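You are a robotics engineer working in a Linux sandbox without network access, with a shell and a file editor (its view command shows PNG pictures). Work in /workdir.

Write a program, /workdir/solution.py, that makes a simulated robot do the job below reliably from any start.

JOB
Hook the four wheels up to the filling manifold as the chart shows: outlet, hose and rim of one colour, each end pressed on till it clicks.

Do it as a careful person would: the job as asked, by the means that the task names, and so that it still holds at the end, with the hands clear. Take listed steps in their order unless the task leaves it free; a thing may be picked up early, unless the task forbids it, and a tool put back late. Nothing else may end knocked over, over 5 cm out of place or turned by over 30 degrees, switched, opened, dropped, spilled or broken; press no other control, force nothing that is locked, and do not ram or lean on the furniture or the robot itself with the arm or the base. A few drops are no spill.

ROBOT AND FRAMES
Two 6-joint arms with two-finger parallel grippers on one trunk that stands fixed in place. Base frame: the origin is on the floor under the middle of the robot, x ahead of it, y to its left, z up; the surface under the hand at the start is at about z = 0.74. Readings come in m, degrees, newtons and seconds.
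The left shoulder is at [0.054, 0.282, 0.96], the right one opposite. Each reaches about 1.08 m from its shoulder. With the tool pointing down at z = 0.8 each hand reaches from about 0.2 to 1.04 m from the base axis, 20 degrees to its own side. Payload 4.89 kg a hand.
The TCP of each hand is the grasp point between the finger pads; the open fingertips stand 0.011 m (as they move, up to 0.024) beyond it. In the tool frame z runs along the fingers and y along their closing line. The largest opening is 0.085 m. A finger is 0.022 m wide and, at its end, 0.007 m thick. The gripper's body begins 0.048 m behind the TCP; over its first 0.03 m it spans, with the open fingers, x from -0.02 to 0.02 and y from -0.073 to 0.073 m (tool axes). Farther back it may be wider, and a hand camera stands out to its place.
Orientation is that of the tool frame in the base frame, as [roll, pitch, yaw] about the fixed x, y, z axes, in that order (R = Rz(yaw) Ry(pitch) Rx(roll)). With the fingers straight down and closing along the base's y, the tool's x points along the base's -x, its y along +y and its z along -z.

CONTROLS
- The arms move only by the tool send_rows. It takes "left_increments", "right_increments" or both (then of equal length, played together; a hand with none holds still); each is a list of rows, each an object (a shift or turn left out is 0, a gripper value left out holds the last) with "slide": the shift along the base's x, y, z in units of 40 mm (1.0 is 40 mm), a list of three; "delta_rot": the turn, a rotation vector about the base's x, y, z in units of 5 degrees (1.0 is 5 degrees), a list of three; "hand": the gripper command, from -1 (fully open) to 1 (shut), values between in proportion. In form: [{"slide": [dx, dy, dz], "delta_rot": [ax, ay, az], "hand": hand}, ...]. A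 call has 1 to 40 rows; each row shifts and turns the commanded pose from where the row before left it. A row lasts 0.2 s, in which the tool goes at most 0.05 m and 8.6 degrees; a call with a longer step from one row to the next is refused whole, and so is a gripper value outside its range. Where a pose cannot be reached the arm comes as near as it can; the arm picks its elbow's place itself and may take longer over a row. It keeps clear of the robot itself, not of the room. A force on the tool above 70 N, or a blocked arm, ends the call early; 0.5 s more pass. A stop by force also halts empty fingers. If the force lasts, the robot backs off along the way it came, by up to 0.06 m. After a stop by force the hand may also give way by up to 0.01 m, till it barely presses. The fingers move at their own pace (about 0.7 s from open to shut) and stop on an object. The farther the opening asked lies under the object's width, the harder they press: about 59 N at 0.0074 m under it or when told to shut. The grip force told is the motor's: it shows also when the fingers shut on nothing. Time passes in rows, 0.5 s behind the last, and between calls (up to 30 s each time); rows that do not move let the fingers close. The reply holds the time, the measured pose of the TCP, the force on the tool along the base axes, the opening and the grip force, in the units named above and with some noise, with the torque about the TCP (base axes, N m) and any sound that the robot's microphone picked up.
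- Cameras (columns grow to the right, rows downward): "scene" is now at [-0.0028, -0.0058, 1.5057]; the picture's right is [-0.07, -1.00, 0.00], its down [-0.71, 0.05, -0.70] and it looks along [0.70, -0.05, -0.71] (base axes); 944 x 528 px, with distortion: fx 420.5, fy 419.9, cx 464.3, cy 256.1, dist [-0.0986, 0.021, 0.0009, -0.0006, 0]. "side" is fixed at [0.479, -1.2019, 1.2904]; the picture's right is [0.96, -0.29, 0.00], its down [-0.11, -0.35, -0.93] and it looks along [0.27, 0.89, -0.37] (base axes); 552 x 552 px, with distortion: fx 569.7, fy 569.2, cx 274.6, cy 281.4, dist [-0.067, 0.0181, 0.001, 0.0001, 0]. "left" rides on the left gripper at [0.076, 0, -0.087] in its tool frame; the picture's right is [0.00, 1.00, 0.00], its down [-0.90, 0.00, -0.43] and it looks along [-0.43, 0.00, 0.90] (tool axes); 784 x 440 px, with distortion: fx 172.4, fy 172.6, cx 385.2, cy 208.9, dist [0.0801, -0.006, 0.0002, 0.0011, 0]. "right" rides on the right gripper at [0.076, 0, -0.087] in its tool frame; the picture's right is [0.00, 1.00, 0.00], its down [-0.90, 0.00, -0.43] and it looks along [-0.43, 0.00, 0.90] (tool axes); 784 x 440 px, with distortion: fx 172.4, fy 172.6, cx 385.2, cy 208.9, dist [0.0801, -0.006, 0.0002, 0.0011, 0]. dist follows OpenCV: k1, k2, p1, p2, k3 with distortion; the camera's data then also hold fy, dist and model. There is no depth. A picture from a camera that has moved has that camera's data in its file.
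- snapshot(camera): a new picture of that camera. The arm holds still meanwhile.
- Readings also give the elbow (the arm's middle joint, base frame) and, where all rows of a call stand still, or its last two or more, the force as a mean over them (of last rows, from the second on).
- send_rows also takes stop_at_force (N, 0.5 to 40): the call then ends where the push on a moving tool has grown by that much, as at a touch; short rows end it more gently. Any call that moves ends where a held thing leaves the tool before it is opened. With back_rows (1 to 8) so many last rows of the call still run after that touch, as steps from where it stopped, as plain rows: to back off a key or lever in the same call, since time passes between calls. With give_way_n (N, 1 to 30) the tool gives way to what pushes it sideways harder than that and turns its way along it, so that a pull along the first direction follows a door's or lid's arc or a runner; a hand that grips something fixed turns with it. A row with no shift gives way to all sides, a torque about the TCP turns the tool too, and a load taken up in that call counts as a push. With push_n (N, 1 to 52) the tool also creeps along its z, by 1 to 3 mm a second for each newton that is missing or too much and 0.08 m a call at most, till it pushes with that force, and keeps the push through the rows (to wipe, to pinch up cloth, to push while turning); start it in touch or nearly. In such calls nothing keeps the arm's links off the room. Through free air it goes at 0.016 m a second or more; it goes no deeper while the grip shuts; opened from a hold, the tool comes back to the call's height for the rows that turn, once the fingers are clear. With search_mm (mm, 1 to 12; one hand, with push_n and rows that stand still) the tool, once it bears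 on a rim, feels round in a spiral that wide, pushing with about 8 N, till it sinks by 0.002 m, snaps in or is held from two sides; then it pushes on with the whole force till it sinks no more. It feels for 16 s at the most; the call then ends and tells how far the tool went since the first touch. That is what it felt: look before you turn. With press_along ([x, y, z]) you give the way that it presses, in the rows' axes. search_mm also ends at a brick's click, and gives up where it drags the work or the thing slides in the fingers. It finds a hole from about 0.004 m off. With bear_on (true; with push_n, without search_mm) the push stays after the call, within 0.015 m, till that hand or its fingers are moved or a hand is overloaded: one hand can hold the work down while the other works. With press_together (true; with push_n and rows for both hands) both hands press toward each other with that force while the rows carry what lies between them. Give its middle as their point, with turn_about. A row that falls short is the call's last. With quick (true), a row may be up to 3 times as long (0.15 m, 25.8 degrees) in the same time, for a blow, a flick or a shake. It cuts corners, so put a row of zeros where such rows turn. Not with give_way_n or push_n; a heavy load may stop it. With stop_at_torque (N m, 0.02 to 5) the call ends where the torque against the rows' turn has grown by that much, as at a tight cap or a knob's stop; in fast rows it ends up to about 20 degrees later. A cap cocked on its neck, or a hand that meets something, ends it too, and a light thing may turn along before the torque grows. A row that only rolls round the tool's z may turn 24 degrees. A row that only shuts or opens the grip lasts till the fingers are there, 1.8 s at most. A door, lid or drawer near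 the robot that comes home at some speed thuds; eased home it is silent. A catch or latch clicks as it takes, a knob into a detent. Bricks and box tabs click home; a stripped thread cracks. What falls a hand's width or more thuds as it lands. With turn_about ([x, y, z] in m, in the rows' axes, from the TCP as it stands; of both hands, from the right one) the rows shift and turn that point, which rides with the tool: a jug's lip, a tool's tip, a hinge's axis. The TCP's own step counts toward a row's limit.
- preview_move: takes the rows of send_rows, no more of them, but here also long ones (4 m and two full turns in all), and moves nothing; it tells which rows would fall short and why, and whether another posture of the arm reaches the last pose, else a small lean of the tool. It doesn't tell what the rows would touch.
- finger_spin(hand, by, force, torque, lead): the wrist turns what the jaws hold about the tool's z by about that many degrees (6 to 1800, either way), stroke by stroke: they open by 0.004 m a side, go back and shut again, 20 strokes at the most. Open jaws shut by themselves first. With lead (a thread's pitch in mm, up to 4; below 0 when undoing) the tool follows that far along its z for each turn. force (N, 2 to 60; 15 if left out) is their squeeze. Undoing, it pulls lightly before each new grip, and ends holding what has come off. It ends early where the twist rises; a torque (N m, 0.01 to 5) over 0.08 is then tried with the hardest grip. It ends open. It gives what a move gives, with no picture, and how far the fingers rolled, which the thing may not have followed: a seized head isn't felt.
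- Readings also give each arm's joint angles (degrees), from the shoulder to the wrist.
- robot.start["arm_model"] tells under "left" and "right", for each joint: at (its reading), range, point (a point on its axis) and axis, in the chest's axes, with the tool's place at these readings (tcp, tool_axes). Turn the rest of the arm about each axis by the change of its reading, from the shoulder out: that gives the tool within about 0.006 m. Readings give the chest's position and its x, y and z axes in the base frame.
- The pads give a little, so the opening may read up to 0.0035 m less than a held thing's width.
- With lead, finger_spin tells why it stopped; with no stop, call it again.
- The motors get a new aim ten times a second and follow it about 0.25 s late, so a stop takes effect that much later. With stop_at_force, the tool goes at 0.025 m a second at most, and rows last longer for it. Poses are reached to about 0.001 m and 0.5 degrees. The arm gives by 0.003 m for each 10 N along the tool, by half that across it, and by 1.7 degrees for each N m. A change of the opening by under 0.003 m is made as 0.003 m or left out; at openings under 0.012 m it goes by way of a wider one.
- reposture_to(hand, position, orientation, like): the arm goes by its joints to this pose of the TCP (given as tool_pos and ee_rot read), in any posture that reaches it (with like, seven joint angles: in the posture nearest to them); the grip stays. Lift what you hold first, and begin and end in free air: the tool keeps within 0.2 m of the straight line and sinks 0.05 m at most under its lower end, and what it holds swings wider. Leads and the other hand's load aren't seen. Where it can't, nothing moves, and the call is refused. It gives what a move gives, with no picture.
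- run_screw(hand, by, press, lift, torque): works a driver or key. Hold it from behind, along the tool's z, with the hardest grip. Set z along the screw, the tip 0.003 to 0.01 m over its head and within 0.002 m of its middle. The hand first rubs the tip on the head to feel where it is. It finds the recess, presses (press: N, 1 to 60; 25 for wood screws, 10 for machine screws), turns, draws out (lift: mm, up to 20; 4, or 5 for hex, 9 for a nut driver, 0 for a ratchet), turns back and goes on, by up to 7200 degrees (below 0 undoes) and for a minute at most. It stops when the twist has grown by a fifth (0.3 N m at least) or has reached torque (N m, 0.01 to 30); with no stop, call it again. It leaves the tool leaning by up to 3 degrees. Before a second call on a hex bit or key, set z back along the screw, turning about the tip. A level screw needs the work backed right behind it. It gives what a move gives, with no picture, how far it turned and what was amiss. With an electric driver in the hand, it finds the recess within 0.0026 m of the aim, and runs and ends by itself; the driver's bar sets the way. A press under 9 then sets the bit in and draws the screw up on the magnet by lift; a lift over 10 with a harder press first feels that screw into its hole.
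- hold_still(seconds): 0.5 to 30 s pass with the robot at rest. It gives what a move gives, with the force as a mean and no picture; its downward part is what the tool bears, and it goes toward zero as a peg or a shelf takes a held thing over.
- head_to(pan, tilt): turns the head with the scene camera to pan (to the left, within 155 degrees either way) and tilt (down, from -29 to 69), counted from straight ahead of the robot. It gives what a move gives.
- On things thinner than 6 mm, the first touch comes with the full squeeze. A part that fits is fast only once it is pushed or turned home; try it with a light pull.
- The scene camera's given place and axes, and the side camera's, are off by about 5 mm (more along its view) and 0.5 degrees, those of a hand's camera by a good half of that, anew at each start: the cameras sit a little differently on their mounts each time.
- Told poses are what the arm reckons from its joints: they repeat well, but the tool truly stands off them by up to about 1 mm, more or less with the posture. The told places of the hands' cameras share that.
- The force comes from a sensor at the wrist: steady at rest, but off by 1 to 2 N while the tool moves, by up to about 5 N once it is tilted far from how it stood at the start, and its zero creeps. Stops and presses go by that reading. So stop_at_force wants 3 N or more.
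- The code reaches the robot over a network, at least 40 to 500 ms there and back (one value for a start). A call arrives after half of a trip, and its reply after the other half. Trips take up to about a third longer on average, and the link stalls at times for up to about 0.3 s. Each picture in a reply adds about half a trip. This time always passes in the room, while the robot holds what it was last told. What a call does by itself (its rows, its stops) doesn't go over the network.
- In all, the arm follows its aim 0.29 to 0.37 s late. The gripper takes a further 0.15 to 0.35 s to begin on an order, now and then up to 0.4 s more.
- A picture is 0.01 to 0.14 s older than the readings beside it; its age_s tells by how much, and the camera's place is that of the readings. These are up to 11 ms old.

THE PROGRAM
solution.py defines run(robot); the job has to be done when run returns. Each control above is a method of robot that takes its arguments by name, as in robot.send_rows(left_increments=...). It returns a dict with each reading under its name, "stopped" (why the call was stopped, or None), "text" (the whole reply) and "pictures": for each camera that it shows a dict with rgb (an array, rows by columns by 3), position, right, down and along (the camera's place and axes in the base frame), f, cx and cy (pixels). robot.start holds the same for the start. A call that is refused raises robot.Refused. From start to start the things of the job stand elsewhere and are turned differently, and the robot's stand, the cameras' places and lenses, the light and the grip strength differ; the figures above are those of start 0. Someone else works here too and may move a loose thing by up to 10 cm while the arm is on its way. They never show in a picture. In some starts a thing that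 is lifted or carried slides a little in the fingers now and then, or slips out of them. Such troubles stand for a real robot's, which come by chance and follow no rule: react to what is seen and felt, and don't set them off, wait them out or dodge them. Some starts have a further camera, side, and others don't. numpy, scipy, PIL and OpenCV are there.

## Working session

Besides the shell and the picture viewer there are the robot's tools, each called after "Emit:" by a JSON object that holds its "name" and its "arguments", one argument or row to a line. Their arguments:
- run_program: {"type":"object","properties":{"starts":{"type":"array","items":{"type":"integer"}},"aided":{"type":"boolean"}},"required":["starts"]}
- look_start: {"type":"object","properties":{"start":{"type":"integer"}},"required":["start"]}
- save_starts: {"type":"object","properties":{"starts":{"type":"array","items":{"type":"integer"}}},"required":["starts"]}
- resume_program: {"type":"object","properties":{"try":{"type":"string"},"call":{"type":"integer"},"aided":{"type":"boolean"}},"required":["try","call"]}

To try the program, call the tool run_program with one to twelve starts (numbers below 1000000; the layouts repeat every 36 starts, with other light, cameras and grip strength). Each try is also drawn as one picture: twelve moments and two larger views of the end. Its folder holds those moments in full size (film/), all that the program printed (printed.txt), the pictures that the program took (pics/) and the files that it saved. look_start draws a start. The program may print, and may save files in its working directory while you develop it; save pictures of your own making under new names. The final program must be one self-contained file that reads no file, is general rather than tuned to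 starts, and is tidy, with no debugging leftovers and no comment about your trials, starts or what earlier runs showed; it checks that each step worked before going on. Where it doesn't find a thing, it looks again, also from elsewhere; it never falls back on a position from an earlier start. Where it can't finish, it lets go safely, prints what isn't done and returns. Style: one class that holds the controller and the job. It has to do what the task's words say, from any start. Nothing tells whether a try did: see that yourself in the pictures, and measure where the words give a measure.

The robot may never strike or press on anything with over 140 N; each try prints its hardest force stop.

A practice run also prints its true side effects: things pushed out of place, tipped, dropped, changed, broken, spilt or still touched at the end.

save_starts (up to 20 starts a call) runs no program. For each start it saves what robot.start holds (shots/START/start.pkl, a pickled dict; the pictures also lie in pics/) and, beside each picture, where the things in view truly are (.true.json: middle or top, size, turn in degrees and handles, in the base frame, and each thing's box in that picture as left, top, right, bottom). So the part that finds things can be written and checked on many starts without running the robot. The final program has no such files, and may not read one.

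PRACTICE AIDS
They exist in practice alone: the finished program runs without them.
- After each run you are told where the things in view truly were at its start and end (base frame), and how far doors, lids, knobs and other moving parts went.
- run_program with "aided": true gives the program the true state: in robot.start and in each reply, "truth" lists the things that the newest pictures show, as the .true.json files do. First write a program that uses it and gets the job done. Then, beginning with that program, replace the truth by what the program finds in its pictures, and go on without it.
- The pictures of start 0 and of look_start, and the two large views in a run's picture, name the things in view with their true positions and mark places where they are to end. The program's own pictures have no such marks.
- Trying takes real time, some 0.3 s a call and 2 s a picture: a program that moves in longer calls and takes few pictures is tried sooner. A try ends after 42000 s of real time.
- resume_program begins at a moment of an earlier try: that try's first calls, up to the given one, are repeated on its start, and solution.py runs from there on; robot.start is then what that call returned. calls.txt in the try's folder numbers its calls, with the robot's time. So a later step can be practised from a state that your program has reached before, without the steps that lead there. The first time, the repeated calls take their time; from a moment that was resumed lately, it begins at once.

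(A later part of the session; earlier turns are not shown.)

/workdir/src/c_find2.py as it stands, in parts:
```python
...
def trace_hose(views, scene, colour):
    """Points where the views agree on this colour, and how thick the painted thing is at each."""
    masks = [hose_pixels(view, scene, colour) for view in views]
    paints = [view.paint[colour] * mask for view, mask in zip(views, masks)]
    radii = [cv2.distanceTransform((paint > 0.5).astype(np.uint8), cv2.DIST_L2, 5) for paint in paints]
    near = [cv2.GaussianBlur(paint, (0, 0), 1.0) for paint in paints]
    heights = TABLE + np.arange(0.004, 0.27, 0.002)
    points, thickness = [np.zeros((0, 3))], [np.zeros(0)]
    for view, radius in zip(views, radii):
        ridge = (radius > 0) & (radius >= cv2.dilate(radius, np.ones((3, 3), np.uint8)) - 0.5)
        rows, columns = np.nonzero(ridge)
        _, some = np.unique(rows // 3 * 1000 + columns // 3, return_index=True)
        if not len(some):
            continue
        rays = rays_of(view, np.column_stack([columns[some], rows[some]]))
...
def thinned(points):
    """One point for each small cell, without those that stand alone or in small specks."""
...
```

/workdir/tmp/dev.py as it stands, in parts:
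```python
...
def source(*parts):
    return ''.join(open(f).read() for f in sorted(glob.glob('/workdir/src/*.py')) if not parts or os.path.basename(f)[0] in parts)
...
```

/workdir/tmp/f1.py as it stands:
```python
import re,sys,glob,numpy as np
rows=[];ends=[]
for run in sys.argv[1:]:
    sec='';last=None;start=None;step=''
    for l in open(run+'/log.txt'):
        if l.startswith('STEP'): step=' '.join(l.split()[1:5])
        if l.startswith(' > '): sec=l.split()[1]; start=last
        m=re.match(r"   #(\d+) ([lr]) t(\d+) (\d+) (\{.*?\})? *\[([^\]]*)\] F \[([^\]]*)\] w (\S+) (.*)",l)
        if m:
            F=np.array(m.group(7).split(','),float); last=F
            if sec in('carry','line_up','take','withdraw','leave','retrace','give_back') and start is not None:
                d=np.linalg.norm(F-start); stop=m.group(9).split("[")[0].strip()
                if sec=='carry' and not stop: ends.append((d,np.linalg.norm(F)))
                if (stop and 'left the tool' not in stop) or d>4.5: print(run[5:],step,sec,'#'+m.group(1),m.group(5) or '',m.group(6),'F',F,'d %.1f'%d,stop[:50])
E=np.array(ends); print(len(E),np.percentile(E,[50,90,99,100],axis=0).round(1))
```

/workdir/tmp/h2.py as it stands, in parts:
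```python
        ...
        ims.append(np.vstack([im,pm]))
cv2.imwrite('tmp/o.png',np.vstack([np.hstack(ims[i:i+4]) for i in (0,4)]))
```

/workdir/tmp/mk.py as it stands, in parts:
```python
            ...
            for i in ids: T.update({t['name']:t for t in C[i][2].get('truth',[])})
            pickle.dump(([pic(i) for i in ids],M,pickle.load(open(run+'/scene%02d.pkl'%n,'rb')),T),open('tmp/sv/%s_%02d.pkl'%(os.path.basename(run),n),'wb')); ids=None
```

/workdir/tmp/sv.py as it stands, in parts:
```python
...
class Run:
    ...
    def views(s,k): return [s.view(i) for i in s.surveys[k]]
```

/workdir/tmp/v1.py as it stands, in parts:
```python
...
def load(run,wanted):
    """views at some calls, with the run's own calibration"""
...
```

```bash
cd /workdir && cat > tmp/arch.py <<'EOF'
import sys; sys.path.insert(0,'tmp')
from sv import *
src=source().replace("np.arange(0.004, 0.27, 0.002)","np.arange(0.004, TOP, 0.002)")
TOP=0.27
exec(src); G=globals()
run=sys.argv[1]; R=Run(run,G)
img=np.full((900,1400,3),255,np.uint8)
for row,k in enumerate(map(int,sys.argv[2:])):
    scene=pickle.load(open(run+'/scene%02d.pkl'%(k+1),'rb')); views=R.views(k)
    for col,top in enumerate((0.27,0.32)):
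        G['TOP']=top
        for colour,bgr in dict(red=(0,0,255),yellow=(0,200,220),green=(0,160,0),blue=(255,0,0)).items():
            p=thinned(trace_hose(views,scene,colour)[0])
            if len(p): print(k,top,colour,len(p),p[:,2].max().round(3))
            for q in p:
                cv2.circle(img,(int(col*700+350-(q[1]-scene.manifold.middle[1])*800),int(row*300+290-(q[2]-0.74)*800)),2,bgr,-1)
cv2.imwrite('tmp/o.png',img)
EOF
python3 tmp/arch.py runs/026_start50 6 10
```

```text
6 0.27 red 103 1.008
6 0.27 yellow 145 0.966
6 0.27 green 241 0.798
6 0.27 blue 189 0.758
6 0.32 red 105 1.018
6 0.32 yellow 145 0.966
6 0.32 green 241 0.798
6 0.32 blue 189 0.758
10 0.27 red 198 1.008
10 0.27 yellow 137 0.964
10 0.27 green 147 1.008
10 0.27 blue 177 0.756
10 0.32 red 232 1.032
10 0.32 yellow 137 0.964
10 0.32 green 194 1.028
10 0.32 blue 177 0.756
```

View /workdir/tmp/o.png

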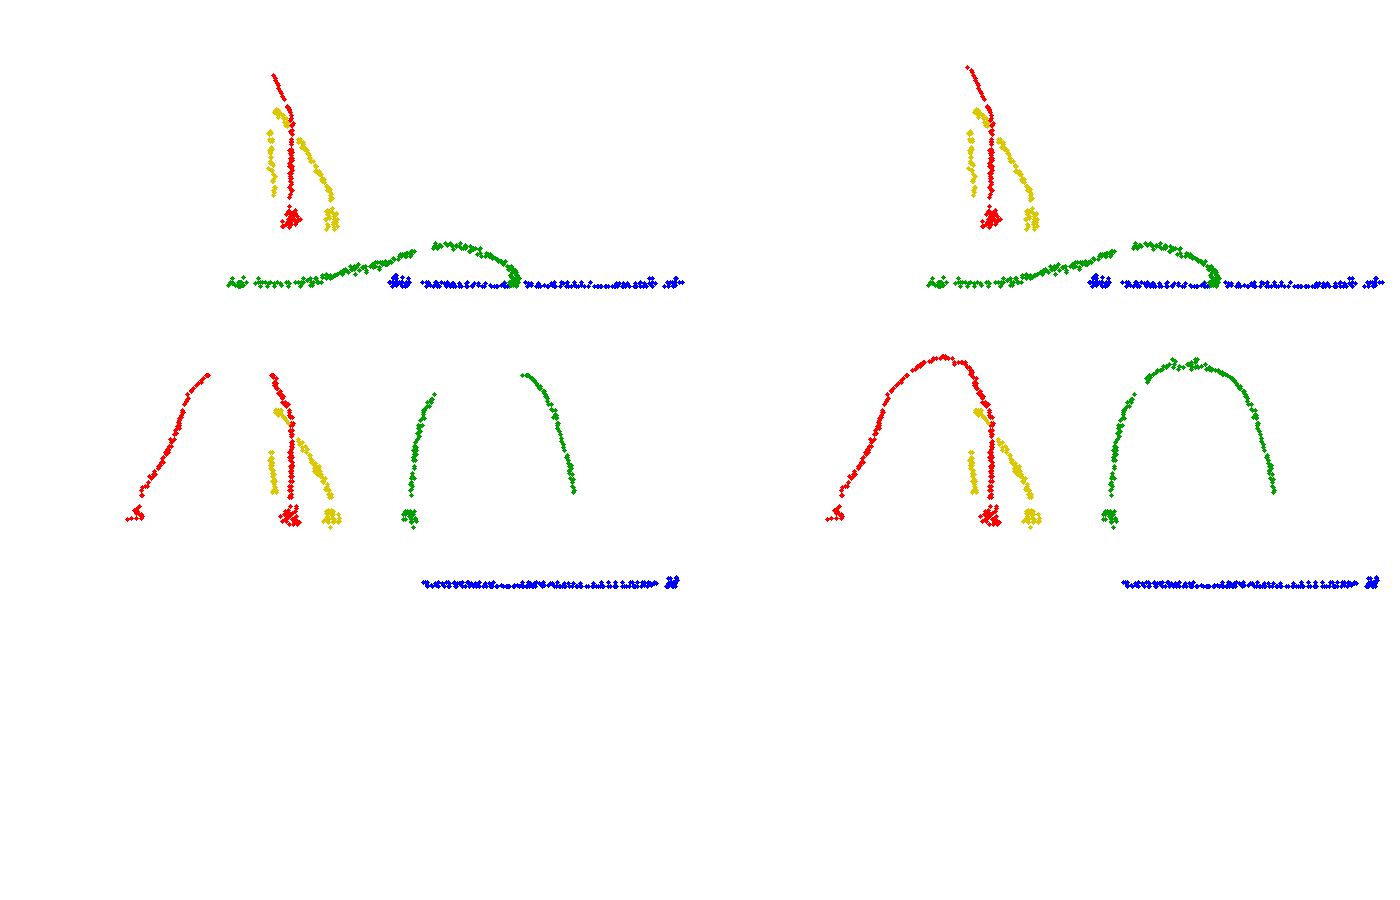

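```bash
cd /workdir && python3 tmp/f1.py runs/02[046]* | grep ' carry ' | cut -c1-230
```

```text
020_start38 9 left green plug carry #313 {'stop_at_force': 9} 0.7808, -0.1227, 0.9113 F [ 0.1  2.9 -1.4] d 4.9 
020_start39 2 right green hose carry #70 {'stop_at_force': 7} 0.6686, -0.1095, 0.8812 F [-0.8  0.8 -3.4] d 3.9 stopped in row 5 (right hand): the force on the to
020_start39 3 right green hose carry #104 {'stop_at_force': 7} 0.6705, -0.1102, 0.8889 F [-0.6  0.6 -3.3] d 5.5 stopped in row 6 (right hand): the force on the to
020_start42 13 right yellow plug carry #434 {'stop_at_force': 9} 0.6698, 0.1464, 0.8104 F [-2.   2.1 -0.5] d 5.7 
020_start42 13 right yellow plug carry #435 {'stop_at_force': 4} 0.6706, 0.1475, 0.7708 F [-1.8  2.6 -0.2] d 5.7 
020_start42 13 right yellow plug carry #436  0.6706, 0.1475, 0.7708 F [-2.3  2.7 -0.7] d 6.3 
020_start42 13 right yellow plug carry #437  0.6702, 0.1475, 0.8105 F [-2.3  3.5 -1.1] d 7.0 
020_start42 18 right blue chuck carry #602  0.8763, -0.1439, 0.9669 F [-2.6  0.7  0.7] d 6.3 
020_start42 18 right blue chuck carry #627 {'stop_at_force': 7} 0.9083, -0.1551, 0.8954 F [ 1.6 -0.4  0.8] d 5.6 
020_start42 18 right blue chuck carry #628  0.7309, -0.4085, 0.8415 F [3.5 0.5 1.5] d 6.9 stopped in row 21 (right hand): the held thing lef
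020_start48 9 left green plug carry #438 {'stop_at_force': 7} 0.7137, 0.0578, 0.9146 F [-0.8  1.7 -2.1] d 5.0 
020_start48 9 left green plug carry #439 {'stop_at_force': 9} 0.7035, -0.0721, 0.9092 F [ 0.5  0.6 -3.7] d 5.7 
020_start51 1 left yellow plug carry #20 {'stop_at_force': 7} 0.7064, 0.3541, 0.9115 F [-0.4 -0.1 -0.5] d 6.4 stopped in row 15 (left hand): the force on the to
020_start51 6 left green plug carry #203 {'stop_at_force': 7} 0.7013, 0.0257, 0.8985 F [-2.  -1.1  0. ] d 7.5 stopped in row 18 (left hand): the force on the to
020_start51 11 left red chuck carry #387 {'stop_at_force': 7} 0.6634, 0.3816, 1.2304 F [-0.4 -0.5  0.3] d 6.1 
020_start51 12 left red plug carry #430 {'stop_at_force': 7} 0.6705, -0.0331, 0.8947 F [0.4 0.9 1.2] d 7.4 stopped in row 16 (left hand): the force on the to
020_start62 5 right blue chuck carry #167  0.8781, -0.1956, 0.9678 F [-0.7  0.3 -1.2] d 4.5 
020_start62 10 right yellow hose carry #352 {'stop_at_force': 7} 0.7393, -0.1984, 1.0026 F [-0.4 -1.2 -0.2] d 10.2 
020_start62 10 right yellow hose carry #353 {'stop_at_force': 9} 0.7297, 0.0844, 0.8534 F [-0.5  0.   0.2] d 9.8 
020_start62 10 right yellow hose carry #354 {'stop_at_force': 4} 0.7296, 0.0838, 0.8136 F [ 0.  -0.7  0. ] d 9.9 
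020_start62 10 right yellow hose carry #355  0.7296, 0.0838, 0.8136 F [ 0.  -0.6  0.2] d 9.7 
020_start62 10 right yellow hose carry #356  0.7296, 0.0841, 0.8535 F [ 0.1 -0.5 -0.4] d 10.3 
020_start62 11 left yellow chuck carry #379 {'stop_at_force': 9} 0.9258, -0.0045, 0.9134 F [-0.5  3.1 -1. ] d 5.1 
020_start66 1 right green chuck carry #20 {'stop_at_force': 7} 0.6543, 0.003, 1.2306 F [ 0.5 -0.2 -0.8] d 5.6 
020_start66 1 right green chuck carry #21  0.8206, -0.2247, 1.023 F [-1.3 -0.1 -1.4] d 6.8 
020_start66 4 right blue chuck carry #126 {'stop_at_force': 7} 0.7279, -0.0603, 1.0913 F [-0.2 -0.2 -0.8] d 5.9 
020_start66 4 right blue chuck carry #127  0.8779, -0.0921, 0.9688 F [-1.5 -0.9 -1.6] d 7.4 
024_start42 5 left yellow chuck carry #241 {'stop_at_force': 8} 0.9037, 0.0558, 0.9135 F [-4.3  1.6 -4.4] d 5.9 
024_start42 6 right blue chuck carry #291  0.8762, -0.1449, 0.9666 F [-2.9  1.8  0.3] d 6.5 
024_start42 8 right green chuck carry #376  0.7148, -0.3372, 0.9187 F [-2.1  1.3 -0.1] d 6.2 
024_start48 7 left yellow chuck carry #230 {'stop_at_force': 8} 0.9305, 0.1083, 0.9083 F [-2.7  1.6 -1.2] d 4.6 
024_start48 13 left green plug carry #451 {'stop_at_force': 7} 0.7155, 0.0516, 0.9185 F [-1.2  0.5 -2. ] d 7.1 
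024_start48 13 left green plug carry #452 {'stop_at_force': 8} 0.7834, -0.076, 0.9146 F [-1.   1.  -2.4] d 7.3 
024_start74 7 right red plug carry #222 {'stop_at_force': 7} 0.6819, -0.104, 0.9186 F [ 0.4  1.  -1.8] d 4.6 
024_start75 2 right green hose carry #71 {'stop_at_force': 7} 0.6873, -0.1238, 0.8981 F [-1.   0.2 -4.7] d 4.2 stopped in row 8 (right hand): the force on the to
024_start75 2 right green hose carry #72 {'stop_at_force': 7} 0.6888, -0.1237, 0.8991 F [-2.5  0.1 -7.8] d 7.3 stopped in row 1 (right hand): the force on the to
024_start75 14 right blue chuck carry #483 {'stop_at_force': 7} 0.8636, -0.063, 0.9348 F [ 0.2  0.8 -0.9] d 7.1 
024_start75 14 right blue chuck carry #484 {'stop_at_force': 8} 0.7289, -0.1326, 0.813 F [-1.2  1.9  0.1] d 6.5 
024_start75 14 right blue chuck carry #485 {'stop_at_force': 4} 0.7289, -0.1337, 0.7737 F [-0.4  1.9  1. ] d 7.7 
024_start75 14 right blue chuck carry #486  0.7289, -0.1336, 0.7738 F [-0.5  2.3  1.5] d 8.0 
024_start75 14 right blue chuck carry #487  0.7291, -0.1336, 0.8137 F [-0.6  2.4 -0.1] d 6.8 
024_start78 8 right green plug carry #341 {'stop_at_force': 8} 0.7833, -0.1243, 0.9139 F [-0.6  3.8  1.2] d 4.6 
024_start84 10 left yellow chuck carry #290 {'stop_at_force': 8} 0.9296, 0.1082, 0.9113 F [-3.4 -0.4 -1.2] d 5.0 
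024_start87 2 left yellow hose carry #72 {'stop_at_force': 7} 0.8203, 0.1268, 0.9895 F [-0.4  0.4 -0.6] d 5.0 
024_start87 2 left yellow hose carry #76  0.7463, 0.1445, 0.9089 F [-0.3 -0.4 -0.6] d 4.9 
024_start87 4 left yellow chuck carry #132 {'stop_at_force': 7} 0.6399, -0.0852, 0.9165 F [ 0.3  0.  -2.2] d 7.2 
024_start87 7 left yellow hose carry #266 {'stop_at_force': 7} 0.8819, 0.1374, 0.9648 F [ 3.1 -0.4  2.2] d 1.2 stopped in row 2 (left hand): the force on the too
024_start87 7 left yellow hose carry #267 {'stop_at_force': 7} 0.8779, 0.1445, 0.9746 F [ 1.6 -3.   0.6] d 4.3 stopped in row 2 (left hand): the force on the too
024_start87 9 left yellow chuck carry #337 {'stop_at_force': 8} 0.9142, 0.1269, 0.9118 F [3.8 0.2 3.1] d 5.4 
024_start87 10 left red chuck carry #388 {'stop_at_force': 7} 0.6625, 0.3852, 1.2304 F [-0.5 -0.2 -0.5] d 4.9 
024_start87 11 left red plug carry #440 {'stop_at_force': 7} 0.6562, -0.0113, 0.9195 F [-1.  -0.3 -0.8] d 4.9 
024_start87 15 right blue plug carry #591 {'stop_at_force': 8} 0.7811, -0.0206, 0.9112 F [ 0.  -4.7  1.6] d 5.3 
024_start96 7 left yellow chuck carry #250 {'stop_at_force': 8} 0.8934, 0.0976, 0.9134 F [-3.1  0.9 -3.3] d 4.9 
024_start96 12 right blue chuck carry #394  0.825, -0.1079, 0.919 F [1.9 1.1 1.2] d 5.7 
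024_start96 14 right green chuck carry #484  0.7349, -0.2788, 0.9196 F [1.8 0.6 1.6] d 5.9 
026_start110 12 right red chuck carry #425 {'stop_at_force': 7} 0.7003, -0.2921, 0.9192 F [-0.5 -0.2 -1.8] d 4.6 
026_start110 12 right red chuck carry #426 {'stop_at_force': 8} 0.5196, 0.0107, 0.914 F [ 1.2  0.  -3. ] d 5.0 
026_start40 5 left green plug carry #172 {'stop_at_force': 7} 0.7127, -0.0051, 0.9175 F [ 1.6 -1.5 -1.3] d 4.6 
026_start40 5 left green plug carry #173 {'stop_at_force': 8} 0.7799, -0.1207, 0.9115 F [ 2.8 -1.4 -1.6] d 5.5 
026_start44 6 right green chuck carry #224 {'stop_at_force': 7} 0.6522, -0.3782, 0.8843 F [ 0.2  0.7 -0.6] d 4.7 
026_start44 6 right green chuck carry #225  0.73, -0.2815, 0.9187 F [-1.  -0.8 -2.2] d 6.3 
026_start49 5 left yellow hose carry #180 {'stop_at_force': 7} 0.7781, -0.0181, 0.8847 F [-0.4 -3.  -5.5] d 4.2 stopped in row 1 (left hand): the force on the too
026_start49 5 left yellow hose carry #181 {'stop_at_force': 7} 0.7772, -0.0179, 0.8849 F [ 0.8 -4.  -7.2] d 6.4 stopped in row 1 (left hand): the force on the too
026_start49 6 right yellow hose carry #215 {'stop_at_force': 7} 0.8077, -0.0121, 1.0059 F [-0.5 -0.5 -0.5] d 4.5 
026_start49 8 right green chuck carry #285  0.7363, -0.2782, 0.9195 F [-0.2 -1.7  1. ] d 4.9 
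026_start49 9 left green plug carry #326 {'stop_at_force': 7} 0.701, 0.0488, 0.9191 F [0.9 1.6 0.1] d 4.8 
026_start49 12 left red hose carry #442 {'stop_at_force': 7} 0.6559, 0.1861, 0.9289 F [ 0.  -0.3 -0.9] d 1.4 stopped in row 7 (left hand): the force on the too
026_start50 3 left yellow chuck carry #89 {'stop_at_force': 7} 0.7708, 0.2945, 0.9162 F [-1.   1.  -0.8] d 4.5 
026_start52 2 left yellow hose carry #63 {'stop_at_force': 7} 0.8088, 0.144, 1.0019 F [-0.3 -0.1 -0.2] d 4.6 
026_start67 2 left yellow hose carry #62 {'stop_at_force': 7} 0.8131, 0.0902, 1.0007 F [ 0.1 -0.5 -0.6] d 7.5 stopped in row 18 (left hand): the force on the to
026_start67 2 left yellow hose carry #63 {'stop_at_force': 7} 0.8132, 0.0913, 1.0007 F [-0.2 -0.5 -0.2] d 7.8 
026_start67 2 left yellow hose carry #64 {'stop_at_force': 8} 0.7392, 0.1113, 0.8815 F [ 0.  -0.2  0.2] d 7.8 
026_start67 2 left yellow hose carry #65 {'stop_at_force': 4} 0.7392, 0.1111, 0.8407 F [-0.2 -0.4  0.7] d 8.3 
026_start67 2 left yellow hose carry #66  0.7392, 0.1111, 0.8408 F [-0.1 -0.4  0.8] d 8.4 
026_start67 2 left yellow hose carry #67  0.7392, 0.111, 0.8807 F [ 0.2 -0.5  0.1] d 7.9 
026_start67 3 left yellow chuck carry #89 {'stop_at_force': 7} 0.7319, 0.1524, 0.9115 F [-0.3  3.1 -2.3] d 7.0 stopped in row 14 (left hand): the force on the to
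026_start67 3 left yellow chuck carry #90 {'stop_at_force': 7} 0.7316, 0.1517, 0.9175 F [-0.2  3.2 -3.3] d 7.7 
026_start67 3 left yellow chuck carry #91 {'stop_at_force': 8} 0.8812, 0.1201, 0.9117 F [-2.8  2.3  1.6] d 6.1 
026_start67 3 left yellow chuck carry #92 {'stop_at_force': 8} 0.9166, 0.066, 0.912 F [-2.9  2.1  1.3] d 6.0 
026_start67 5 left blue plug carry #159  0.6952, -0.0721, 0.9148 F [ 0.3  4.2 -4.1] d 7.2 
026_start67 6 right blue hose carry #200 {'stop_at_force': 7} 0.8222, -0.205, 1.0058 F [-0.2 -0.2  0.1] d 4.9 
026_start67 6 right blue hose carry #201 {'stop_at_force': 8} 0.7463, -0.2406, 0.8542 F [ 0.3 -0.9  0.1] d 4.9 
026_start67 6 right blue hose carry #204  0.7455, -0.2406, 0.8539 F [0.  0.  0.2] d 4.9 
026_start67 10 left green plug carry #334 {'stop_at_force': 7} 0.7098, -0.0089, 0.9154 F [-1.4  2.8 -0.5] d 5.8 
026_start67 10 left green plug carry #335 {'stop_at_force': 8} 0.7816, -0.1199, 0.9096 F [ 0.5  6.5 -5. ] d 10.0 
026_start67 11 left red plug carry #379  0.7039, 0.0401, 0.9154 F [-1.8  2.5 -0.6] d 4.6 
026_start67 15 left red hose carry #484 {'stop_at_force': 7} 0.6883, -0.1717, 0.9803 F [ 1.4  0.7 -1.5] d 7.1 stopped in row 18 (left hand): the force on the to
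026_start67 15 left red hose carry #485 {'stop_at_force': 7} 0.6971, -0.1484, 1.0099 F [ 0.7 -0.4 -0.3] d 8.7 
026_start67 15 left red hose carry #486 {'stop_at_force': 8} 0.694, 0.277, 0.8637 F [ 3.  -5.4 -0.4] d 13.0 stopped in row 35 (left hand): the force on the to
026_start67 15 left red hose carry #487 {'stop_at_force': 8} 0.7034, 0.3057, 0.824 F [ 4.2 -8.4  2. ] d 16.9 stopped in row 4 (left hand): the force on the too
026_start67 16 left red chuck carry #516 {'stop_at_force': 7} 0.5623, -0.1734, 0.9191 F [ 2.6 -1.6 -1.1] d 6.4 
026_start67 16 left red chuck carry #517 {'stop_at_force': 8} 0.522, 0.0571, 0.9145 F [ 0.6  4.  -4.6] d 6.1 
```

```bash
cd /workdir && cat > tmp/wm.py <<'EOF'
import pickle,sys,glob,re,numpy as np
for run in sys.argv[1:]:
    steps={int(l.split()[1]):' '.join(l.split()[2:5]) for l in open(run+'/log.txt') if l.startswith('STEP')}
    last=None
    for i,f in enumerate(sorted(glob.glob(run+'/scene*.pkl'))):
        s=pickle.load(open(f,'rb'))
        if last:
            for c in s.wheels:
                if c not in last.wheels: continue
                d=np.linalg.norm(s.wheels[c]-last.wheels[c]); a=lambda s:np.degrees(np.arctan2(*(s.sockets[c,'chuck']-s.wheels[c])[1::-1]))
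                t=(a(s)-a(last)+180)%360-180
                if d>0.006 or abs(t)>12: print(run[5:],'step',i,steps.get(i),'|',c,'wheel moved %.0f mm %s turned %.0f'%(1000*d,(s.wheels[c]-last.wheels[c])[:2].round(3),t),'on' ,[k for cc,k in last.on if cc==c])
        last=s
EOF
python3 tmp/wm.py runs/02[046]*
```

```text
020_start38 step 12 left red chuck | red wheel moved 11 mm [-0.01  -0.002] turned -7 on ['plug']
020_start42 step 11 left yellow chuck | yellow wheel moved 9 mm [-0.008  0.004] turned 1 on []
020_start48 step 8 right green chuck | green wheel moved 7 mm [-0.007 -0.   ] turned -3 on []
020_start60 step 5 left yellow chuck | yellow wheel moved 9 mm [-0.009  0.001] turned -2 on ['plug']
020_start62 step 1 right green chuck | green wheel moved 15 mm [-0.015 -0.001] turned -2 on []
020_start66 step 7 left yellow chuck | yellow wheel moved 7 mm [-0.003  0.006] turned -3 on []
024_start42 step 5 left yellow chuck | red wheel moved 37 mm [ 0.017 -0.033] turned 43 on ['chuck', 'plug']
024_start42 step 6 right blue chuck | blue wheel moved 10 mm [-0.009  0.004] turned 3 on []
024_start42 step 8 right green chuck | green wheel moved 12 mm [-0.01   0.007] turned 3 on []
024_start48 step 11 right blue chuck | blue wheel moved 13 mm [-0.011  0.008] turned 2 on ['plug']
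024_start74 step 4 left red chuck | red wheel moved 13 mm [-0.012 -0.004] turned -2 on []
024_start78 step 7 right green chuck | green wheel moved 7 mm [-0.006 -0.   ] turned -7 on []
024_start84 step 2 right red plug | green wheel moved 25 mm [-0.01   0.023] turned -24 on []
024_start84 step 10 left yellow chuck | red wheel moved 41 mm [-0.006 -0.041] turned 36 on ['chuck', 'plug']
024_start84 step 12 left blue chuck | yellow wheel moved 6 mm [-0.006  0.001] turned -3 on ['plug', 'chuck']
024_start84 step 12 left blue chuck | blue wheel moved 6 mm [-0.005 -0.003] turned -6 on []
024_start87 step 7 left yellow hose | yellow wheel moved 16 mm [-0.008  0.014] turned -12 on ['plug']
024_start96 step 7 left yellow chuck | red wheel moved 38 mm [-0.002 -0.038] turned 53 on ['chuck', 'plug']
026_start110 step 12 right red chuck | red wheel moved 7 mm [-0.007 -0.001] turned 1 on ['plug']
026_start40 step 2 right blue chuck | blue wheel moved 12 mm [-0.012 -0.002] turned 5 on ['plug']
026_start40 step 3 right green chuck | green wheel moved 6 mm [-0.004  0.005] turned 6 on []
026_start40 step 8 left red chuck | red wheel moved 7 mm [-0.007 -0.001] turned 4 on []
026_start44 step 3 left yellow plug | red wheel moved 30 mm [0.011 0.028] turned -25 on []
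026_start46 step 9 left red chuck | red wheel moved 11 mm [-0.01  -0.004] turned -4 on []
026_start47 step 7 right green chuck | green wheel moved 8 mm [-0.008  0.003] turned 4 on []
026_start49 step 4 left yellow chuck | red wheel moved 43 mm [-0.004 -0.042] turned 36 on []
026_start49 step 8 right green chuck | green wheel moved 14 mm [-0.014  0.002] turned 2 on []
026_start49 step 10 left red chuck | red wheel moved 7 mm [-0.007 -0.   ] turned 1 on []
026_start50 step 3 left yellow chuck | yellow wheel moved 13 mm [-0.012  0.005] turned 4 on ['plug']
026_start50 step 4 left red chuck | red wheel moved 16 mm [-0.016 -0.001] turned -2 on []
026_start50 step 8 right green chuck | green wheel moved 12 mm [-0.01  -0.006] turned -5 on []
026_start50 step 11 left blue hose | green wheel moved 259 mm [-0.146  0.214] turned -130 on ['chuck', 'plug']
026_start52 step 8 left red chuck | red wheel moved 6 mm [-0.006 -0.001] turned -2 on []
026_start53 step 6 right green plug | green wheel moved 36 mm [-0.005  0.035] turned -32 on ['chuck', 'plug']
026_start53 step 9 left red chuck | red wheel moved 8 mm [-0.007  0.003] turned 1 on []
026_start67 step 15 left red hose | green wheel moved 24 mm [-0.024  0.002] turned -25 on ['chuck', 'plug']
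026_start67 step 16 left red chuck | red wheel moved 12 mm [-0.012 -0.003] turned -0 on ['plug']
```

```bash
cd /workdir && for a in "024_start96 7" "026_start49 4" "024_start84 10"; do set -- $a; echo "=== $1"; awk "/^STEP $2 /,/^SURVEY/" runs/$1/log.txt | grep -v '^    end\|snap \|INCOMP' | cut -c1-190 | head -48; done
```

```text
=== 024_start96
STEP 7 left yellow chuck cost 3.7 | grasp c0.0 slant 45 open 0.036 az 1 at [0.71 0.21 0.76] | seat az -100 c0.0 | hang False land [0.8  0.03]
 > put_on
 > take
   #242 l t740 17  [0.6849, 0.2108, 1.1] F [-0.1, -0.3, -0.3] w 0.0355  
   #243 l t745 20  [0.6851, 0.2108, 0.8193] F [0.4, -0.5, -0.2] w 0.0355  
   #244 l t748 2 {'stop_at_force': 6} [0.7023, 0.2118, 0.7914] F [-0.2, -0.8, -0.3] w 0.0355  
NEAR [0.7123 0.2114 0.7571] [-0.85 -0.01 -0.53] m0.10 [-0.6 -0.5 -0.3]
   #246 l t751 7 {'stop_at_force': 7} [0.7125, 0.2117, 0.7731] F [0.5, -0.9, 0.0] w 0.0355  
   #247 l t753 1  [0.7124, 0.2117, 0.7731] F [0.1, -0.7, 0.1] w 0.0195  
TAKE [-0.0034  0.      0.0156] [0.71 0.   0.71] m0.00 0.0195
 > carry
   #248 l t760 10 {'stop_at_force': 7} [0.7155, 0.1882, 0.9174] F [-1.5, 0.5, -0.7] w 0.0195  
   #249 l t771 40 {'stop_at_force': 8} [0.842, 0.1768, 0.914] F [-0.4, -0.9, -1.1] w 0.0195  
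   #250 l t776 7 {'stop_at_force': 8} [0.8934, 0.0976, 0.9134] F [-3.1, 0.9, -3.3] w 0.0195  
CARRY True
 > line_up
   #251 l t778 4  [0.9189, 0.0937, 0.9016] F [-7.9, 0.5, -5.3] w 0.0195  
   #253 l t780 6  [0.8702, 0.103, 0.9059] F [0.8, -0.8, -0.7] w 0.0195  
LINED [-0.0034  0.      0.0156] [0.71 0.   0.71] m0.00 -> [-0.0035  0.      0.0156] [0.71 0.   0.71] m0.00 socket [0.8914 0.0851 0.818 ]
    centre [0.8678 0.0898 0.8962] None
 > press_on
   #255 l t783 5  [0.8942, 0.0985, 0.8789] F [0.4, -0.3, -0.9] w 0.0195  
   #256 l t786 2 {'stop_at_force': 5} [0.8934, 0.0979, 0.8532] F [0.4, -0.5, -0.4] w 0.0195  
   #257 l t787 3  [0.8934, 0.0978, 0.8533] F [0.4, -0.6, -0.8] w 0.0195  
   #258 l t790 7 {'stop_at_force': 8} [0.8939, 0.0982, 0.8456] F [0.6, -1.1, 0.8] w 0.0195 stopped in row 7 (left hand): the force on the tool changed  
   #259 l t792 4  [0.8939, 0.0983, 0.8456] F [-1.2, -0.6, 6.0] w 0.0195  
   #260 l t793 4  [0.8941, 0.0985, 0.845] F [-1.5, -0.2, 10.6] w 0.0195  
   #261 l t795 4  [0.894, 0.0986, 0.8445] F [0.4, -0.7, 13.7] w 0.0195  
   #262 l t797 4  [0.894, 0.0984, 0.8435] F [-0.4, -0.9, 18.2] w 0.0195  
   #263 l t799 4  [0.8942, 0.0986, 0.8396] F [-0.8, -0.9, 16.7] w 0.0195  ['heard: snap']
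   #264 l t801 4  [0.8941, 0.0986, 0.8396] F [-1.9, -0.6, 22.4] w 0.0195  
   #265 l t803 4  [0.894, 0.0987, 0.8395] F [0.0, -1.2, 28.0] w 0.0195  
   #266 l t805 6  [0.894, 0.0984, 0.8397] F [6.8, -1.7, 1.1] w 0.0195  
   #267 l t807 4  [0.8942, 0.0982, 0.8397] F [0.6, -0.5, 0.1] w 0.0195  
PRESS True 
 > leave
   #268 l t808 1  [0.8942, 0.0983, 0.8397] F [-0.1, -0.5, 0.3] w 0.0316  
   #269 l t814 6 {'stop_at_force': 8} [0.9054, 0.1654, 0.9184] F [-2.5, -2.4, -4.6] w 0.0316  
DONE
 > withdraw
   #270 l t816 7 {'stop_at_force': 5} [0.8984, 0.166, 0.9356] F [-2.9, -2.5, -4.7] w 0.0316 stopped in row 1 (left hand): the force on the tool changed  
   #271 l t821 4 {'stop_at_force': 5} [0.831, 0.1682, 0.9078] F [1.3, -0.6, 0.4] w 0.0316  
   #272 l t825 7 {'stop_at_force': 5} [0.8302, 0.1674, 0.979] F [-1.1, -1.7, -3.6] w 0.0316 stopped in row 3 (left hand): the force on the tool changed  
   #273 l t828 4 {'stop_at_force': 5} [0.8305, 0.1966, 0.9644] F [-1.8, -3.1, -4.0] w 0.0316 stopped in row 2 (left hand): the force on the tool changed  
   #274 l t829 5 {'stop_at_force': 5} [0.8298, 0.1954, 0.9691] F [-2.3, -2.3, -4.3] w 0.0316 stopped in row 1 (left hand): the force on the tool changed  
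   #275 l t834 4 {'stop_at_force': 5} [0.8312, 0.1275, 0.9403] F [-0.4, -0.5, -0.3] w 0.0316  
   #276 l t841 6 {'stop_at_force': 5} [0.8313, 0.1277, 1.0997] F [-0.3, -0.5, -0.6] w 0.0316  
   #277 l t847 25  [0.6796, 0.219, 1.0994] F [-0.2, 0.1, 0.0] w 0.0316  
=== 026_start49
STEP 4 left yellow chuck cost 5.5 | grasp c0.1 slant 45 open 0.036 az 84 at [0.74 0.1  0.75] | seat az -90 c0.0 | hang True land [ 0.73 -0.04]
 > put_on
 > take
   #123 l t326 30  [0.7373, 0.1081, 1.0203] F [0.3, 2.8, 0.1] w 0.0359  
   #124 l t330 15  [0.7376, 0.1077, 0.8213] F [0.1, 2.5, 0.9] w 0.0359  
   #125 l t332 2 {'stop_at_force': 6} [0.7368, 0.1084, 0.7881] F [0.4, 2.6, 0.4] w 0.0359  
NEAR [0.7359 0.0983 0.7492] [-0.12 -0.99 -0.  ] m0.11 [ 0.2 -0.6  0. ]
   #127 l t334 7 {'stop_at_force': 7} [0.7367, 0.1074, 0.7658] F [0.3, 1.9, 0.7] w 0.0359  
   #128 l t336 1  [0.7367, 0.1072, 0.7659] F [0.1, 2.1, 1.1] w 0.0181  
TAKE [-0.0056  0.      0.0181] [0.7  0.   0.71] m0.00 0.0181
 > carry
   #129 l t358 29 {'stop_at_force': 7} [0.7844, 0.4397, 1.0912] F [0.5, 0.4, -0.3] w 0.0181  
   #130 l t366 40  [0.85, 0.0668, 0.9881] F [0.5, 1.5, 0.4] w 0.0181  
   #131 l t368 3  [0.8714, 0.0839, 0.9679] F [-0.1, 1.7, 0.2] w 0.0181  
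CARRY True
 > line_up
   #132 l t370 9  [0.9321, 0.1119, 0.9039] F [-0.3, 2.3, -0.4] w 0.0181  
   #134 l t372 6  [0.8814, 0.1115, 0.904] F [0.2, 2.3, -0.3] w 0.0181  
LINED [-0.0056  0.      0.0181] [0.7  0.   0.71] m0.00 -> [-0.0056  0.      0.0181] [0.7  0.   0.71] m0.00 socket [0.9066 0.0954 0.818 ]
    centre [0.8814 0.0948 0.8941] None
 > press_on
   #136 l t374 4  [0.9065, 0.1121, 0.8791] F [0.5, 2.3, 0.1] w 0.0181  
   #137 l t376 2 {'stop_at_force': 5} [0.9073, 0.112, 0.8539] F [0.4, 2.0, 0.3] w 0.0181  
   #138 l t377 3  [0.9074, 0.112, 0.854] F [0.5, 2.0, 0.3] w 0.0181  
   #139 l t380 8 {'stop_at_force': 8} [0.9065, 0.1124, 0.8463] F [0.5, 3.6, -2.9] w 0.0181 stopped in row 8 (left hand): the force on the tool changed  
   #140 l t381 4  [0.9062, 0.1121, 0.8462] F [-0.2, 2.0, 3.2] w 0.0181  
   #141 l t382 4  [0.9062, 0.1123, 0.8461] F [-1.6, 2.1, 8.7] w 0.0181  
   #142 l t384 4  [0.9064, 0.1122, 0.8455] F [-2.7, 2.0, 13.8] w 0.0181  
   #143 l t385 4  [0.9061, 0.1128, 0.8447] F [-0.9, 1.1, 17.7] w 0.0181  
   #144 l t387 4  [0.906, 0.1125, 0.8411] F [0.6, 0.7, 16.9] w 0.0181  ['heard: snap']
   #145 l t388 4  [0.9061, 0.1126, 0.8407] F [-0.4, 0.6, 20.8] w 0.0181  
   #146 l t390 4  [0.9061, 0.1126, 0.8407] F [-2.6, 2.6, 26.1] w 0.0181  
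   #147 l t392 6  [0.9059, 0.1123, 0.8409] F [6.6, 3.0, 2.5] w 0.0181  
   #148 l t393 4  [0.9062, 0.1122, 0.841] F [0.9, 2.2, 0.5] w 0.0181  
PRESS True 
 > leave
   #149 l t394 1  [0.9062, 0.1122, 0.8409] F [0.4, 2.3, 0.2] w 0.0315  
   #150 l t400 6 {'stop_at_force': 8} [0.9056, 0.1816, 0.9207] F [0.3, 2.1, -0.2] w 0.0315  
DONE
 > withdraw
   #151 l t405 4 {'stop_at_force': 5} [0.9058, 0.182, 1.02] F [0.6, 2.5, -0.1] w 0.0315  
   #152 l t410 24  [0.6805, 0.2208, 1.0204] F [0.5, 0.0, 0.2] w 0.0315  
 > survey
   #153 l t415 19  [0.511, 0.2134, 1.0193] F [0.0, -0.6, 0.0] w 0.0851  
   #153 r t415 19  [0.5119, -0.213, 1.0204] F [0.5, -0.7, 0.3] w 0.0847  
   #156 l t417 6  [0.6592, 0.1333, 1.0199] F [0.2, -0.1, 0.1] w 0.0851  
   #156 r t417 6  [0.66, -0.1346, 1.0196] F [0.1, -0.2, 0.5] w 0.0847  
   #159 l t419 8  [0.7805, 0.2494, 1.0194] F [1.1, 0.2, 0.5] w 0.0851  
=== 024_start84
STEP 10 left yellow chuck cost 5.3 | grasp c0.9 slant 55 open 0.036 az -52 at [0.69 0.27 0.75] | seat az -90 c0.0 | hang False land [0.8  0.03]
 > put_on
 > take
   #283 l t962 15  [0.6899, 0.2666, 1.1006] F [0.1, 0.6, 0.8] w 0.0359  
   #284 l t967 20  [0.6903, 0.2673, 0.8213] F [0.2, 0.4, 1.7] w 0.0359  
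   #285 l t969 2 {'stop_at_force': 6} [0.6926, 0.2639, 0.7898] F [0.2, 0.6, 1.4] w 0.0359  
NEAR [0.6904 0.2671 0.7506] [-0.58  0.81 -0.1 ] m0.11 [-0.2  1.  -0.1]
   #287 l t972 7 {'stop_at_force': 7} [0.6931, 0.2628, 0.7671] F [0.5, 0.4, 1.7] w 0.0359  
   #288 l t974 1  [0.6932, 0.2628, 0.7673] F [0.7, 0.0, 1.6] w 0.0195  
TAKE [-0.0036  0.      0.0171] [0.82 0.   0.57] m0.00 0.0195
 > carry
   #289 l t982 18 {'stop_at_force': 7} [0.7167, 0.2003, 0.9167] F [-1.0, -0.5, -1.2] w 0.0195  
   #290 l t995 36 {'stop_at_force': 8} [0.9296, 0.1082, 0.9113] F [-3.4, -0.4, -1.2] w 0.0192  
CARRY True
 > line_up
   #291 l t996 4  [0.9511, 0.1082, 0.8993] F [-16.5, 0.4, -4.4] w 0.0192  
   #293 l t999 5  [0.9076, 0.11, 0.9039] F [-1.8, -0.9, -1.2] w 0.0192  
LINED [-0.0036  0.      0.0171] [0.82 0.   0.57] m0.00 -> [-0.0042  0.      0.0167] [0.82 0.   0.57] m0.00 socket [0.9303 0.0928 0.818 ]
    centre [0.9077 0.0939 0.8969] None
 > press_on
   #295 l t1001 4  [0.93, 0.1082, 0.8771] F [-3.3, -0.7, -1.4] w 0.0192  
   #296 l t1004 2 {'stop_at_force': 5} [0.9305, 0.1093, 0.8505] F [-2.9, -0.7, -0.5] w 0.0192  
   #297 l t1005 3  [0.9305, 0.1093, 0.8506] F [-2.7, -0.6, -0.9] w 0.0192  
   #298 l t1007 7 {'stop_at_force': 8} [0.9312, 0.1087, 0.8433] F [-2.2, -0.7, 0.4] w 0.0192 stopped in row 7 (left hand): the force on the tool changed  
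   #299 l t1009 4  [0.9311, 0.1088, 0.8432] F [-3.6, -0.6, 5.2] w 0.0192  
   #300 l t1011 4  [0.9307, 0.1087, 0.8426] F [-5.5, -1.0, 8.9] w 0.0192  
   #301 l t1013 4  [0.9308, 0.1086, 0.8418] F [-5.7, -0.3, 12.5] w 0.0192  
   #302 l t1014 4  [0.9307, 0.1087, 0.8409] F [-4.0, -0.5, 15.7] w 0.0192  
   #303 l t1016 4  [0.9303, 0.1084, 0.8372] F [-3.1, -1.3, 15.3] w 0.0192  ['heard: snap']
   #304 l t1018 4  [0.9303, 0.1084, 0.8372] F [-3.5, -2.8, 20.4] w 0.0192  
   #305 l t1020 4  [0.9303, 0.1085, 0.8371] F [-5.6, -1.1, 25.8] w 0.0192  
   #306 l t1022 6  [0.9304, 0.1082, 0.8373] F [0.3, -1.4, 2.7] w 0.0192  
   #307 l t1024 4  [0.9304, 0.1081, 0.8374] F [1.0, -1.1, -1.1] w 0.0192  
   #308 l t1025 4  [0.9305, 0.1081, 0.8374] F [-2.3, -0.8, -0.5] w 0.0192  
PRESS True 
 > leave
   #309 l t1027 1  [0.9304, 0.108, 0.8375] F [-3.0, -1.0, -0.4] w 0.0317  
   #310 l t1032 6 {'stop_at_force': 8} [0.9299, 0.178, 0.9171] F [-2.7, -0.8, -1.2] w 0.0317  
DONE
 > withdraw
   #311 l t1038 7 {'stop_at_force': 5} [0.9179, 0.1809, 1.0235] F [-4.5, -1.6, -2.7] w 0.032 stopped in row 4 (left hand): the force on the tool changed  
   #312 l t1042 4 {'stop_at_force': 5} [0.8495, 0.1811, 0.9937] F [-1.9, -0.9, -0.5] w 0.0317  
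   #313 l t1048 5 {'stop_at_force': 5} [0.8491, 0.1811, 1.1001] F [-2.5, -1.1, -1.5] w 0.0317  
   #314 l t1054 27  [0.6802, 0.2201, 1.1004] F [1.0, -0.9, -0.5] w 0.0317  
 > survey
   #315 l t1058 17  [0.5215, 0.2361, 1.0994] F [1.2, -1.2, -0.7] w 0.0853  
   #315 r t1058 17  [0.5215, -0.2366, 1.0992] F [-2.1, 0.1, 1.6] w 0.0853  
   #318 l t1061 6  [0.6768, 0.1862, 1.1] F [0.7, -0.6, 0.0] w 0.0853  
```

```bash
cd /workdir && cat tmp/replay.py; ls runs/026_start49; sed -n 120,130p runs/026_start49/calls.txt | cut -c1-150; python3 - <<'EOF'
import pickle,numpy as np
np.set_printoptions(precision=3,suppress=True)
for run,k in (('026_start49',4),('024_start96',7),('024_start84',10),('024_start42',5),('026_start44',3),('024_start84',2)):
    for j in (k,k+1):
        s=pickle.load(open('runs/%s/scene%02d.pkl'%(run,j),'rb')); print(run,j,{c:(s.wheels[c][:2],s.sockets[c,'chuck'][:2]) for c in ('red','yellow','green')})
EOF
```

```text
import sys; sys.path.insert(0,'tmp')
from dev import *
run,a,b,piece=sys.argv[1],int(sys.argv[2]),int(sys.argv[3]),int(sys.argv[4])
C=calls(run,images=False)
seq=[(i,n,kw) for i,(n,kw,r) in enumerate(C) if a<=i<=b and n=='send_rows']
open('solution.py','w').write('''import numpy as np
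SEQ=%r
def run(robot):
    for i,n,kw in SEQ:
        keys=[k for k in kw if 'incr' in k]; h=keys[0].split('_')[0]; N=len(kw[keys[0]])
        for f in range(0,N,%d):
            r=robot.send_rows(**{k:(v[f:f+%d] if k in keys else v) for k,v in kw.items()})
            print(i,f,r[h+'_tool_pos'],r[h+'_force'],r[h+'_moment'],r['stopped'],'thud' in r['text'])
            if N>3: robot.snapshot(camera='scene')
'''%(seq,piece,piece))
calls.pkl
calls.txt
film
film.png
log.txt
pics
printed.txt
scene01.pkl
scene02.pkl
scene03.pkl
scene04.pkl
scene05.pkl
scene06.pkl
scene07.pkl
scene08.pkl
scene09.pkl
scene10.pkl
scene11.pkl
scene12.pkl
scene13.pkl
scene14.pkl
solution.py
120 296.2 s snapshot
121 296.3 s snapshot
122 313.3 s send_rows
123 325.9 s send_rows
124 329.6 s send_rows
125 331.8 s send_rows
126 331.8 s snapshot
127 334.1 s send_rows
128 335.6 s send_rows
129 357.6 s send_rows
130 366.3 s send_rows
026_start49 4 {'red': (array([0.842, 0.268]), array([0.809, 0.268])), 'yellow': (array([0.94 , 0.093]), array([0.907, 0.095])), 'green': (array([ 0.854, -0.266]), array([ 0.822, -0.266]))}
026_start49 5 {'red': (array([0.839, 0.226]), array([0.812, 0.206])), 'yellow': (array([0.939, 0.093]), array([0.906, 0.096])), 'green': (array([ 0.854, -0.266]), array([ 0.822, -0.266]))}
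024_start96 7 {'red': (array([0.852, 0.265]), array([0.82 , 0.265])), 'yellow': (array([0.924, 0.085]), array([0.892, 0.085])), 'green': (array([ 0.853, -0.265]), array([ 0.821, -0.266]))}
024_start96 8 {'red': (array([0.85 , 0.227]), array([0.83 , 0.201])), 'yellow': (array([0.924, 0.085]), array([0.892, 0.085])), 'green': (array([ 0.853, -0.265]), array([ 0.821, -0.266]))}
024_start84 10 {'red': (array([0.842, 0.271]), array([0.808, 0.272])), 'yellow': (array([0.962, 0.09 ]), array([0.929, 0.093])), 'green': (array([ 0.825, -0.247]), array([ 0.796, -0.233]))}
024_start84 11 {'red': (array([0.836, 0.231]), array([0.808, 0.211])), 'yellow': (array([0.962, 0.089]), array([0.929, 0.093])), 'green': (array([ 0.825, -0.247]), array([ 0.796, -0.233]))}
024_start42 5 {'red': (array([0.845, 0.228]), array([0.814, 0.228])), 'yellow': (array([0.936, 0.043]), array([0.904, 0.042])), 'green': (array([ 0.834, -0.322]), array([ 0.801, -0.326]))}
024_start42 6 {'red': (array([0.861, 0.195]), array([0.837, 0.173])), 'yellow': (array([0.935, 0.042]), array([0.904, 0.042])), 'green': (array([ 0.834, -0.322]), array([ 0.801, -0.326]))}
026_start44 3 {'red': (array([0.856, 0.266]), array([0.82 , 0.266])), 'yellow': (array([0.961, 0.085]), array([0.926, 0.088])), 'green': (array([ 0.848, -0.271]), array([ 0.816, -0.268]))}
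026_start44 4 {'red': (array([0.867, 0.294]), array([0.836, 0.308])), 'yellow': (array([0.962, 0.085]), array([0.926, 0.088])), 'green': (array([ 0.848, -0.27 ]), array([ 0.816, -0.268]))}
024_start84 2 {'red': (array([0.843, 0.273]), array([0.809, 0.273])), 'yellow': (array([0.963, 0.09 ]), array([0.929, 0.093])), 'green': (array([ 0.834, -0.27 ]), array([ 0.804, -0.268]))}
024_start84 3 {'red': (array([0.843, 0.272]), array([0.81 , 0.272])), 'yellow': (array([0.963, 0.09 ]), array([0.929, 0.093])), 'green': (array([ 0.825, -0.247]), array([ 0.796, -0.233]))}
```

```bash
cd /workdir && python3 tmp/replay.py runs/026_start49 129 134 6 && ls runs/026_start49/pics | head -5 && ls runs | tail -3
```

```text
000_left.json
000_left.png
000_right.json
000_right.png
000_scene.json
026_start55
026_start67
027_start50
```

Emit:
{"name": "resume_program", "arguments": {
  "try": "026_start49",
  "call": 128
}}

```text
start 49: the program ran to its end; ended at 381 s after 31 calls; force stops 0; side effects: fh yellow hose chuck is still touched; picture: runs/028_start49/film.png
truly, at the start (base frame, m): red filling hose middle [0.678, 0.12, 0.744]; red hose plug middle [0.692, 0.369, 0.749], turned -176.0 degrees; red valve chuck middle [0.668, -0.121, 0.749], turned -179.0 degrees; green filling hose middle [0.693, -0.153, 0.744]; green hose plug middle [0.693, 0.096, 0.749], turned -173.0 degrees; green valve chuck middle [0.694, -0.394, 0.749], turned -176.0 degrees; yellow filling hose middle [0.76, 0.266, 0.745]; yellow hose plug middle [0.784, 0.443, 0.749], turned 179.0 degrees; yellow valve chuck middle [0.735, 0.097, 0.749], turned -179.0 degrees; blue filling hose middle [0.734, -0.18, 0.745]; blue hose plug middle [0.726, -0.002, 0.749], turned -169.0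 degrees; blue valve chuck middle [0.737, -0.352, 0.749], turned -173.0 degrees; red-rimmed wheel middle [0.843, 0.268, 0.78], turned -90.0 degrees; green-rimmed wheel middle [0.855, -0.265, 0.779], turned -90.0 degrees
truly, at the end (base frame, m): red filling hose middle [0.678, 0.12, 0.744]; red hose plug middle [0.692, 0.369, 0.749], turned -176.0 degrees; red valve chuck middle [0.668, -0.121, 0.749], turned -179.0 degrees; green filling hose middle [0.692, -0.154, 0.744]; green hose plug middle [0.693, 0.095, 0.749], turned 180.0 degrees; green valve chuck middle [0.695, -0.396, 0.749], turned -178.0 degrees; yellow filling hose middle [0.832, 0.011, 0.929]; yellow hose plug middle [0.808, 0.003, 0.807], turned 65.0 degrees; yellow valve chuck middle [0.881, 0.095, 0.894], turned 91.0 degrees; blue filling hose middle [0.858, -0.065, 0.919]; blue hose plug middle [0.8, -0.025, 0.822], turned -110.0 degrees; blue valve chuck middle [0.916, -0.098, 0.83], turned -66.0 degrees; yellow-rimmed wheel middle [0.94, 0.094, 0.779], turned -93.0 degrees; red-rimmed wheel middle [0.84, 0.227, 0.779], turned -53.0 degrees; blue-rimmed wheel middle [0.95, -0.098, 0.779], turned -90.0 degrees; green-rimmed wheel middle [0.855, -0.265, 0.779], turned -90.0 degrees
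129 0 [0.7375, 0.1129, 0.839] [0.9, 2.9, -1.0] [-0.26, 0.06, -0.01] None False
129 6 [0.7385, 0.1161, 0.8722] [0.8, 2.2, -2.3] [-0.29, 0.06, 0.0] None False
129 12 [0.7443, 0.1572, 0.9421] [0.8, 0.6, -0.2] [-0.13, 0.11, 0.0] None False
129 18 [0.7658, 0.31, 1.0673] [0.5, 0.4, -0.4] [-0.11, 0.06, 0.01] None False
129 24 [0.7838, 0.4393, 1.091] [0.1, 0.5, -0.3] [-0.12, 0.02, 0.01] None False
130 0 [0.7707, 0.3352, 1.091] [0.5, 0.2, 0.1] [-0.04, 0.12, 0.02] None False
130 6 [0.758, 0.231, 1.0908] [0.9, 0.4, -0.1] [-0.07, 0.16, 0.02] None False
130 12 [0.7448, 0.127, 1.0909] [1.1, 0.7, -0.3] [-0.08, 0.18, 0.02] None False
130 18 [0.7316, 0.0223, 1.0903] [0.9, 0.9, -0.3] [-0.1, 0.14, 0.01] None False
130 24 [0.7248, -0.0281, 1.0404] [0.9, 0.6, 0.3] [-0.07, 0.12, 0.02] None False
130 30 [0.8028, 0.031, 1.0194] [-0.1, 0.7, 0.8] [-0.04, -0.02, 0.02] None False
130 36 [0.8497, 0.0667, 0.9882] [0.2, 1.7, 0.7] [-0.14, 0.01, -0.02] None False
131 0 [0.8719, 0.0843, 0.9686] [0.4, 1.6, 0.2] [-0.15, 0.01, -0.03] None False
132 0 [0.9168, 0.1046, 0.9207] [0.4, 2.1, 0.2] [-0.13, 0.0, -0.05] None False
132 6 [0.932, 0.1119, 0.9041] [-0.2, 2.5, -0.4] [-0.19, -0.07, -0.01] None False
134 0 [0.8814, 0.1117, 0.9044] [0.4, 2.2, 0.1] [-0.12, -0.01, -0.06] None False
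```

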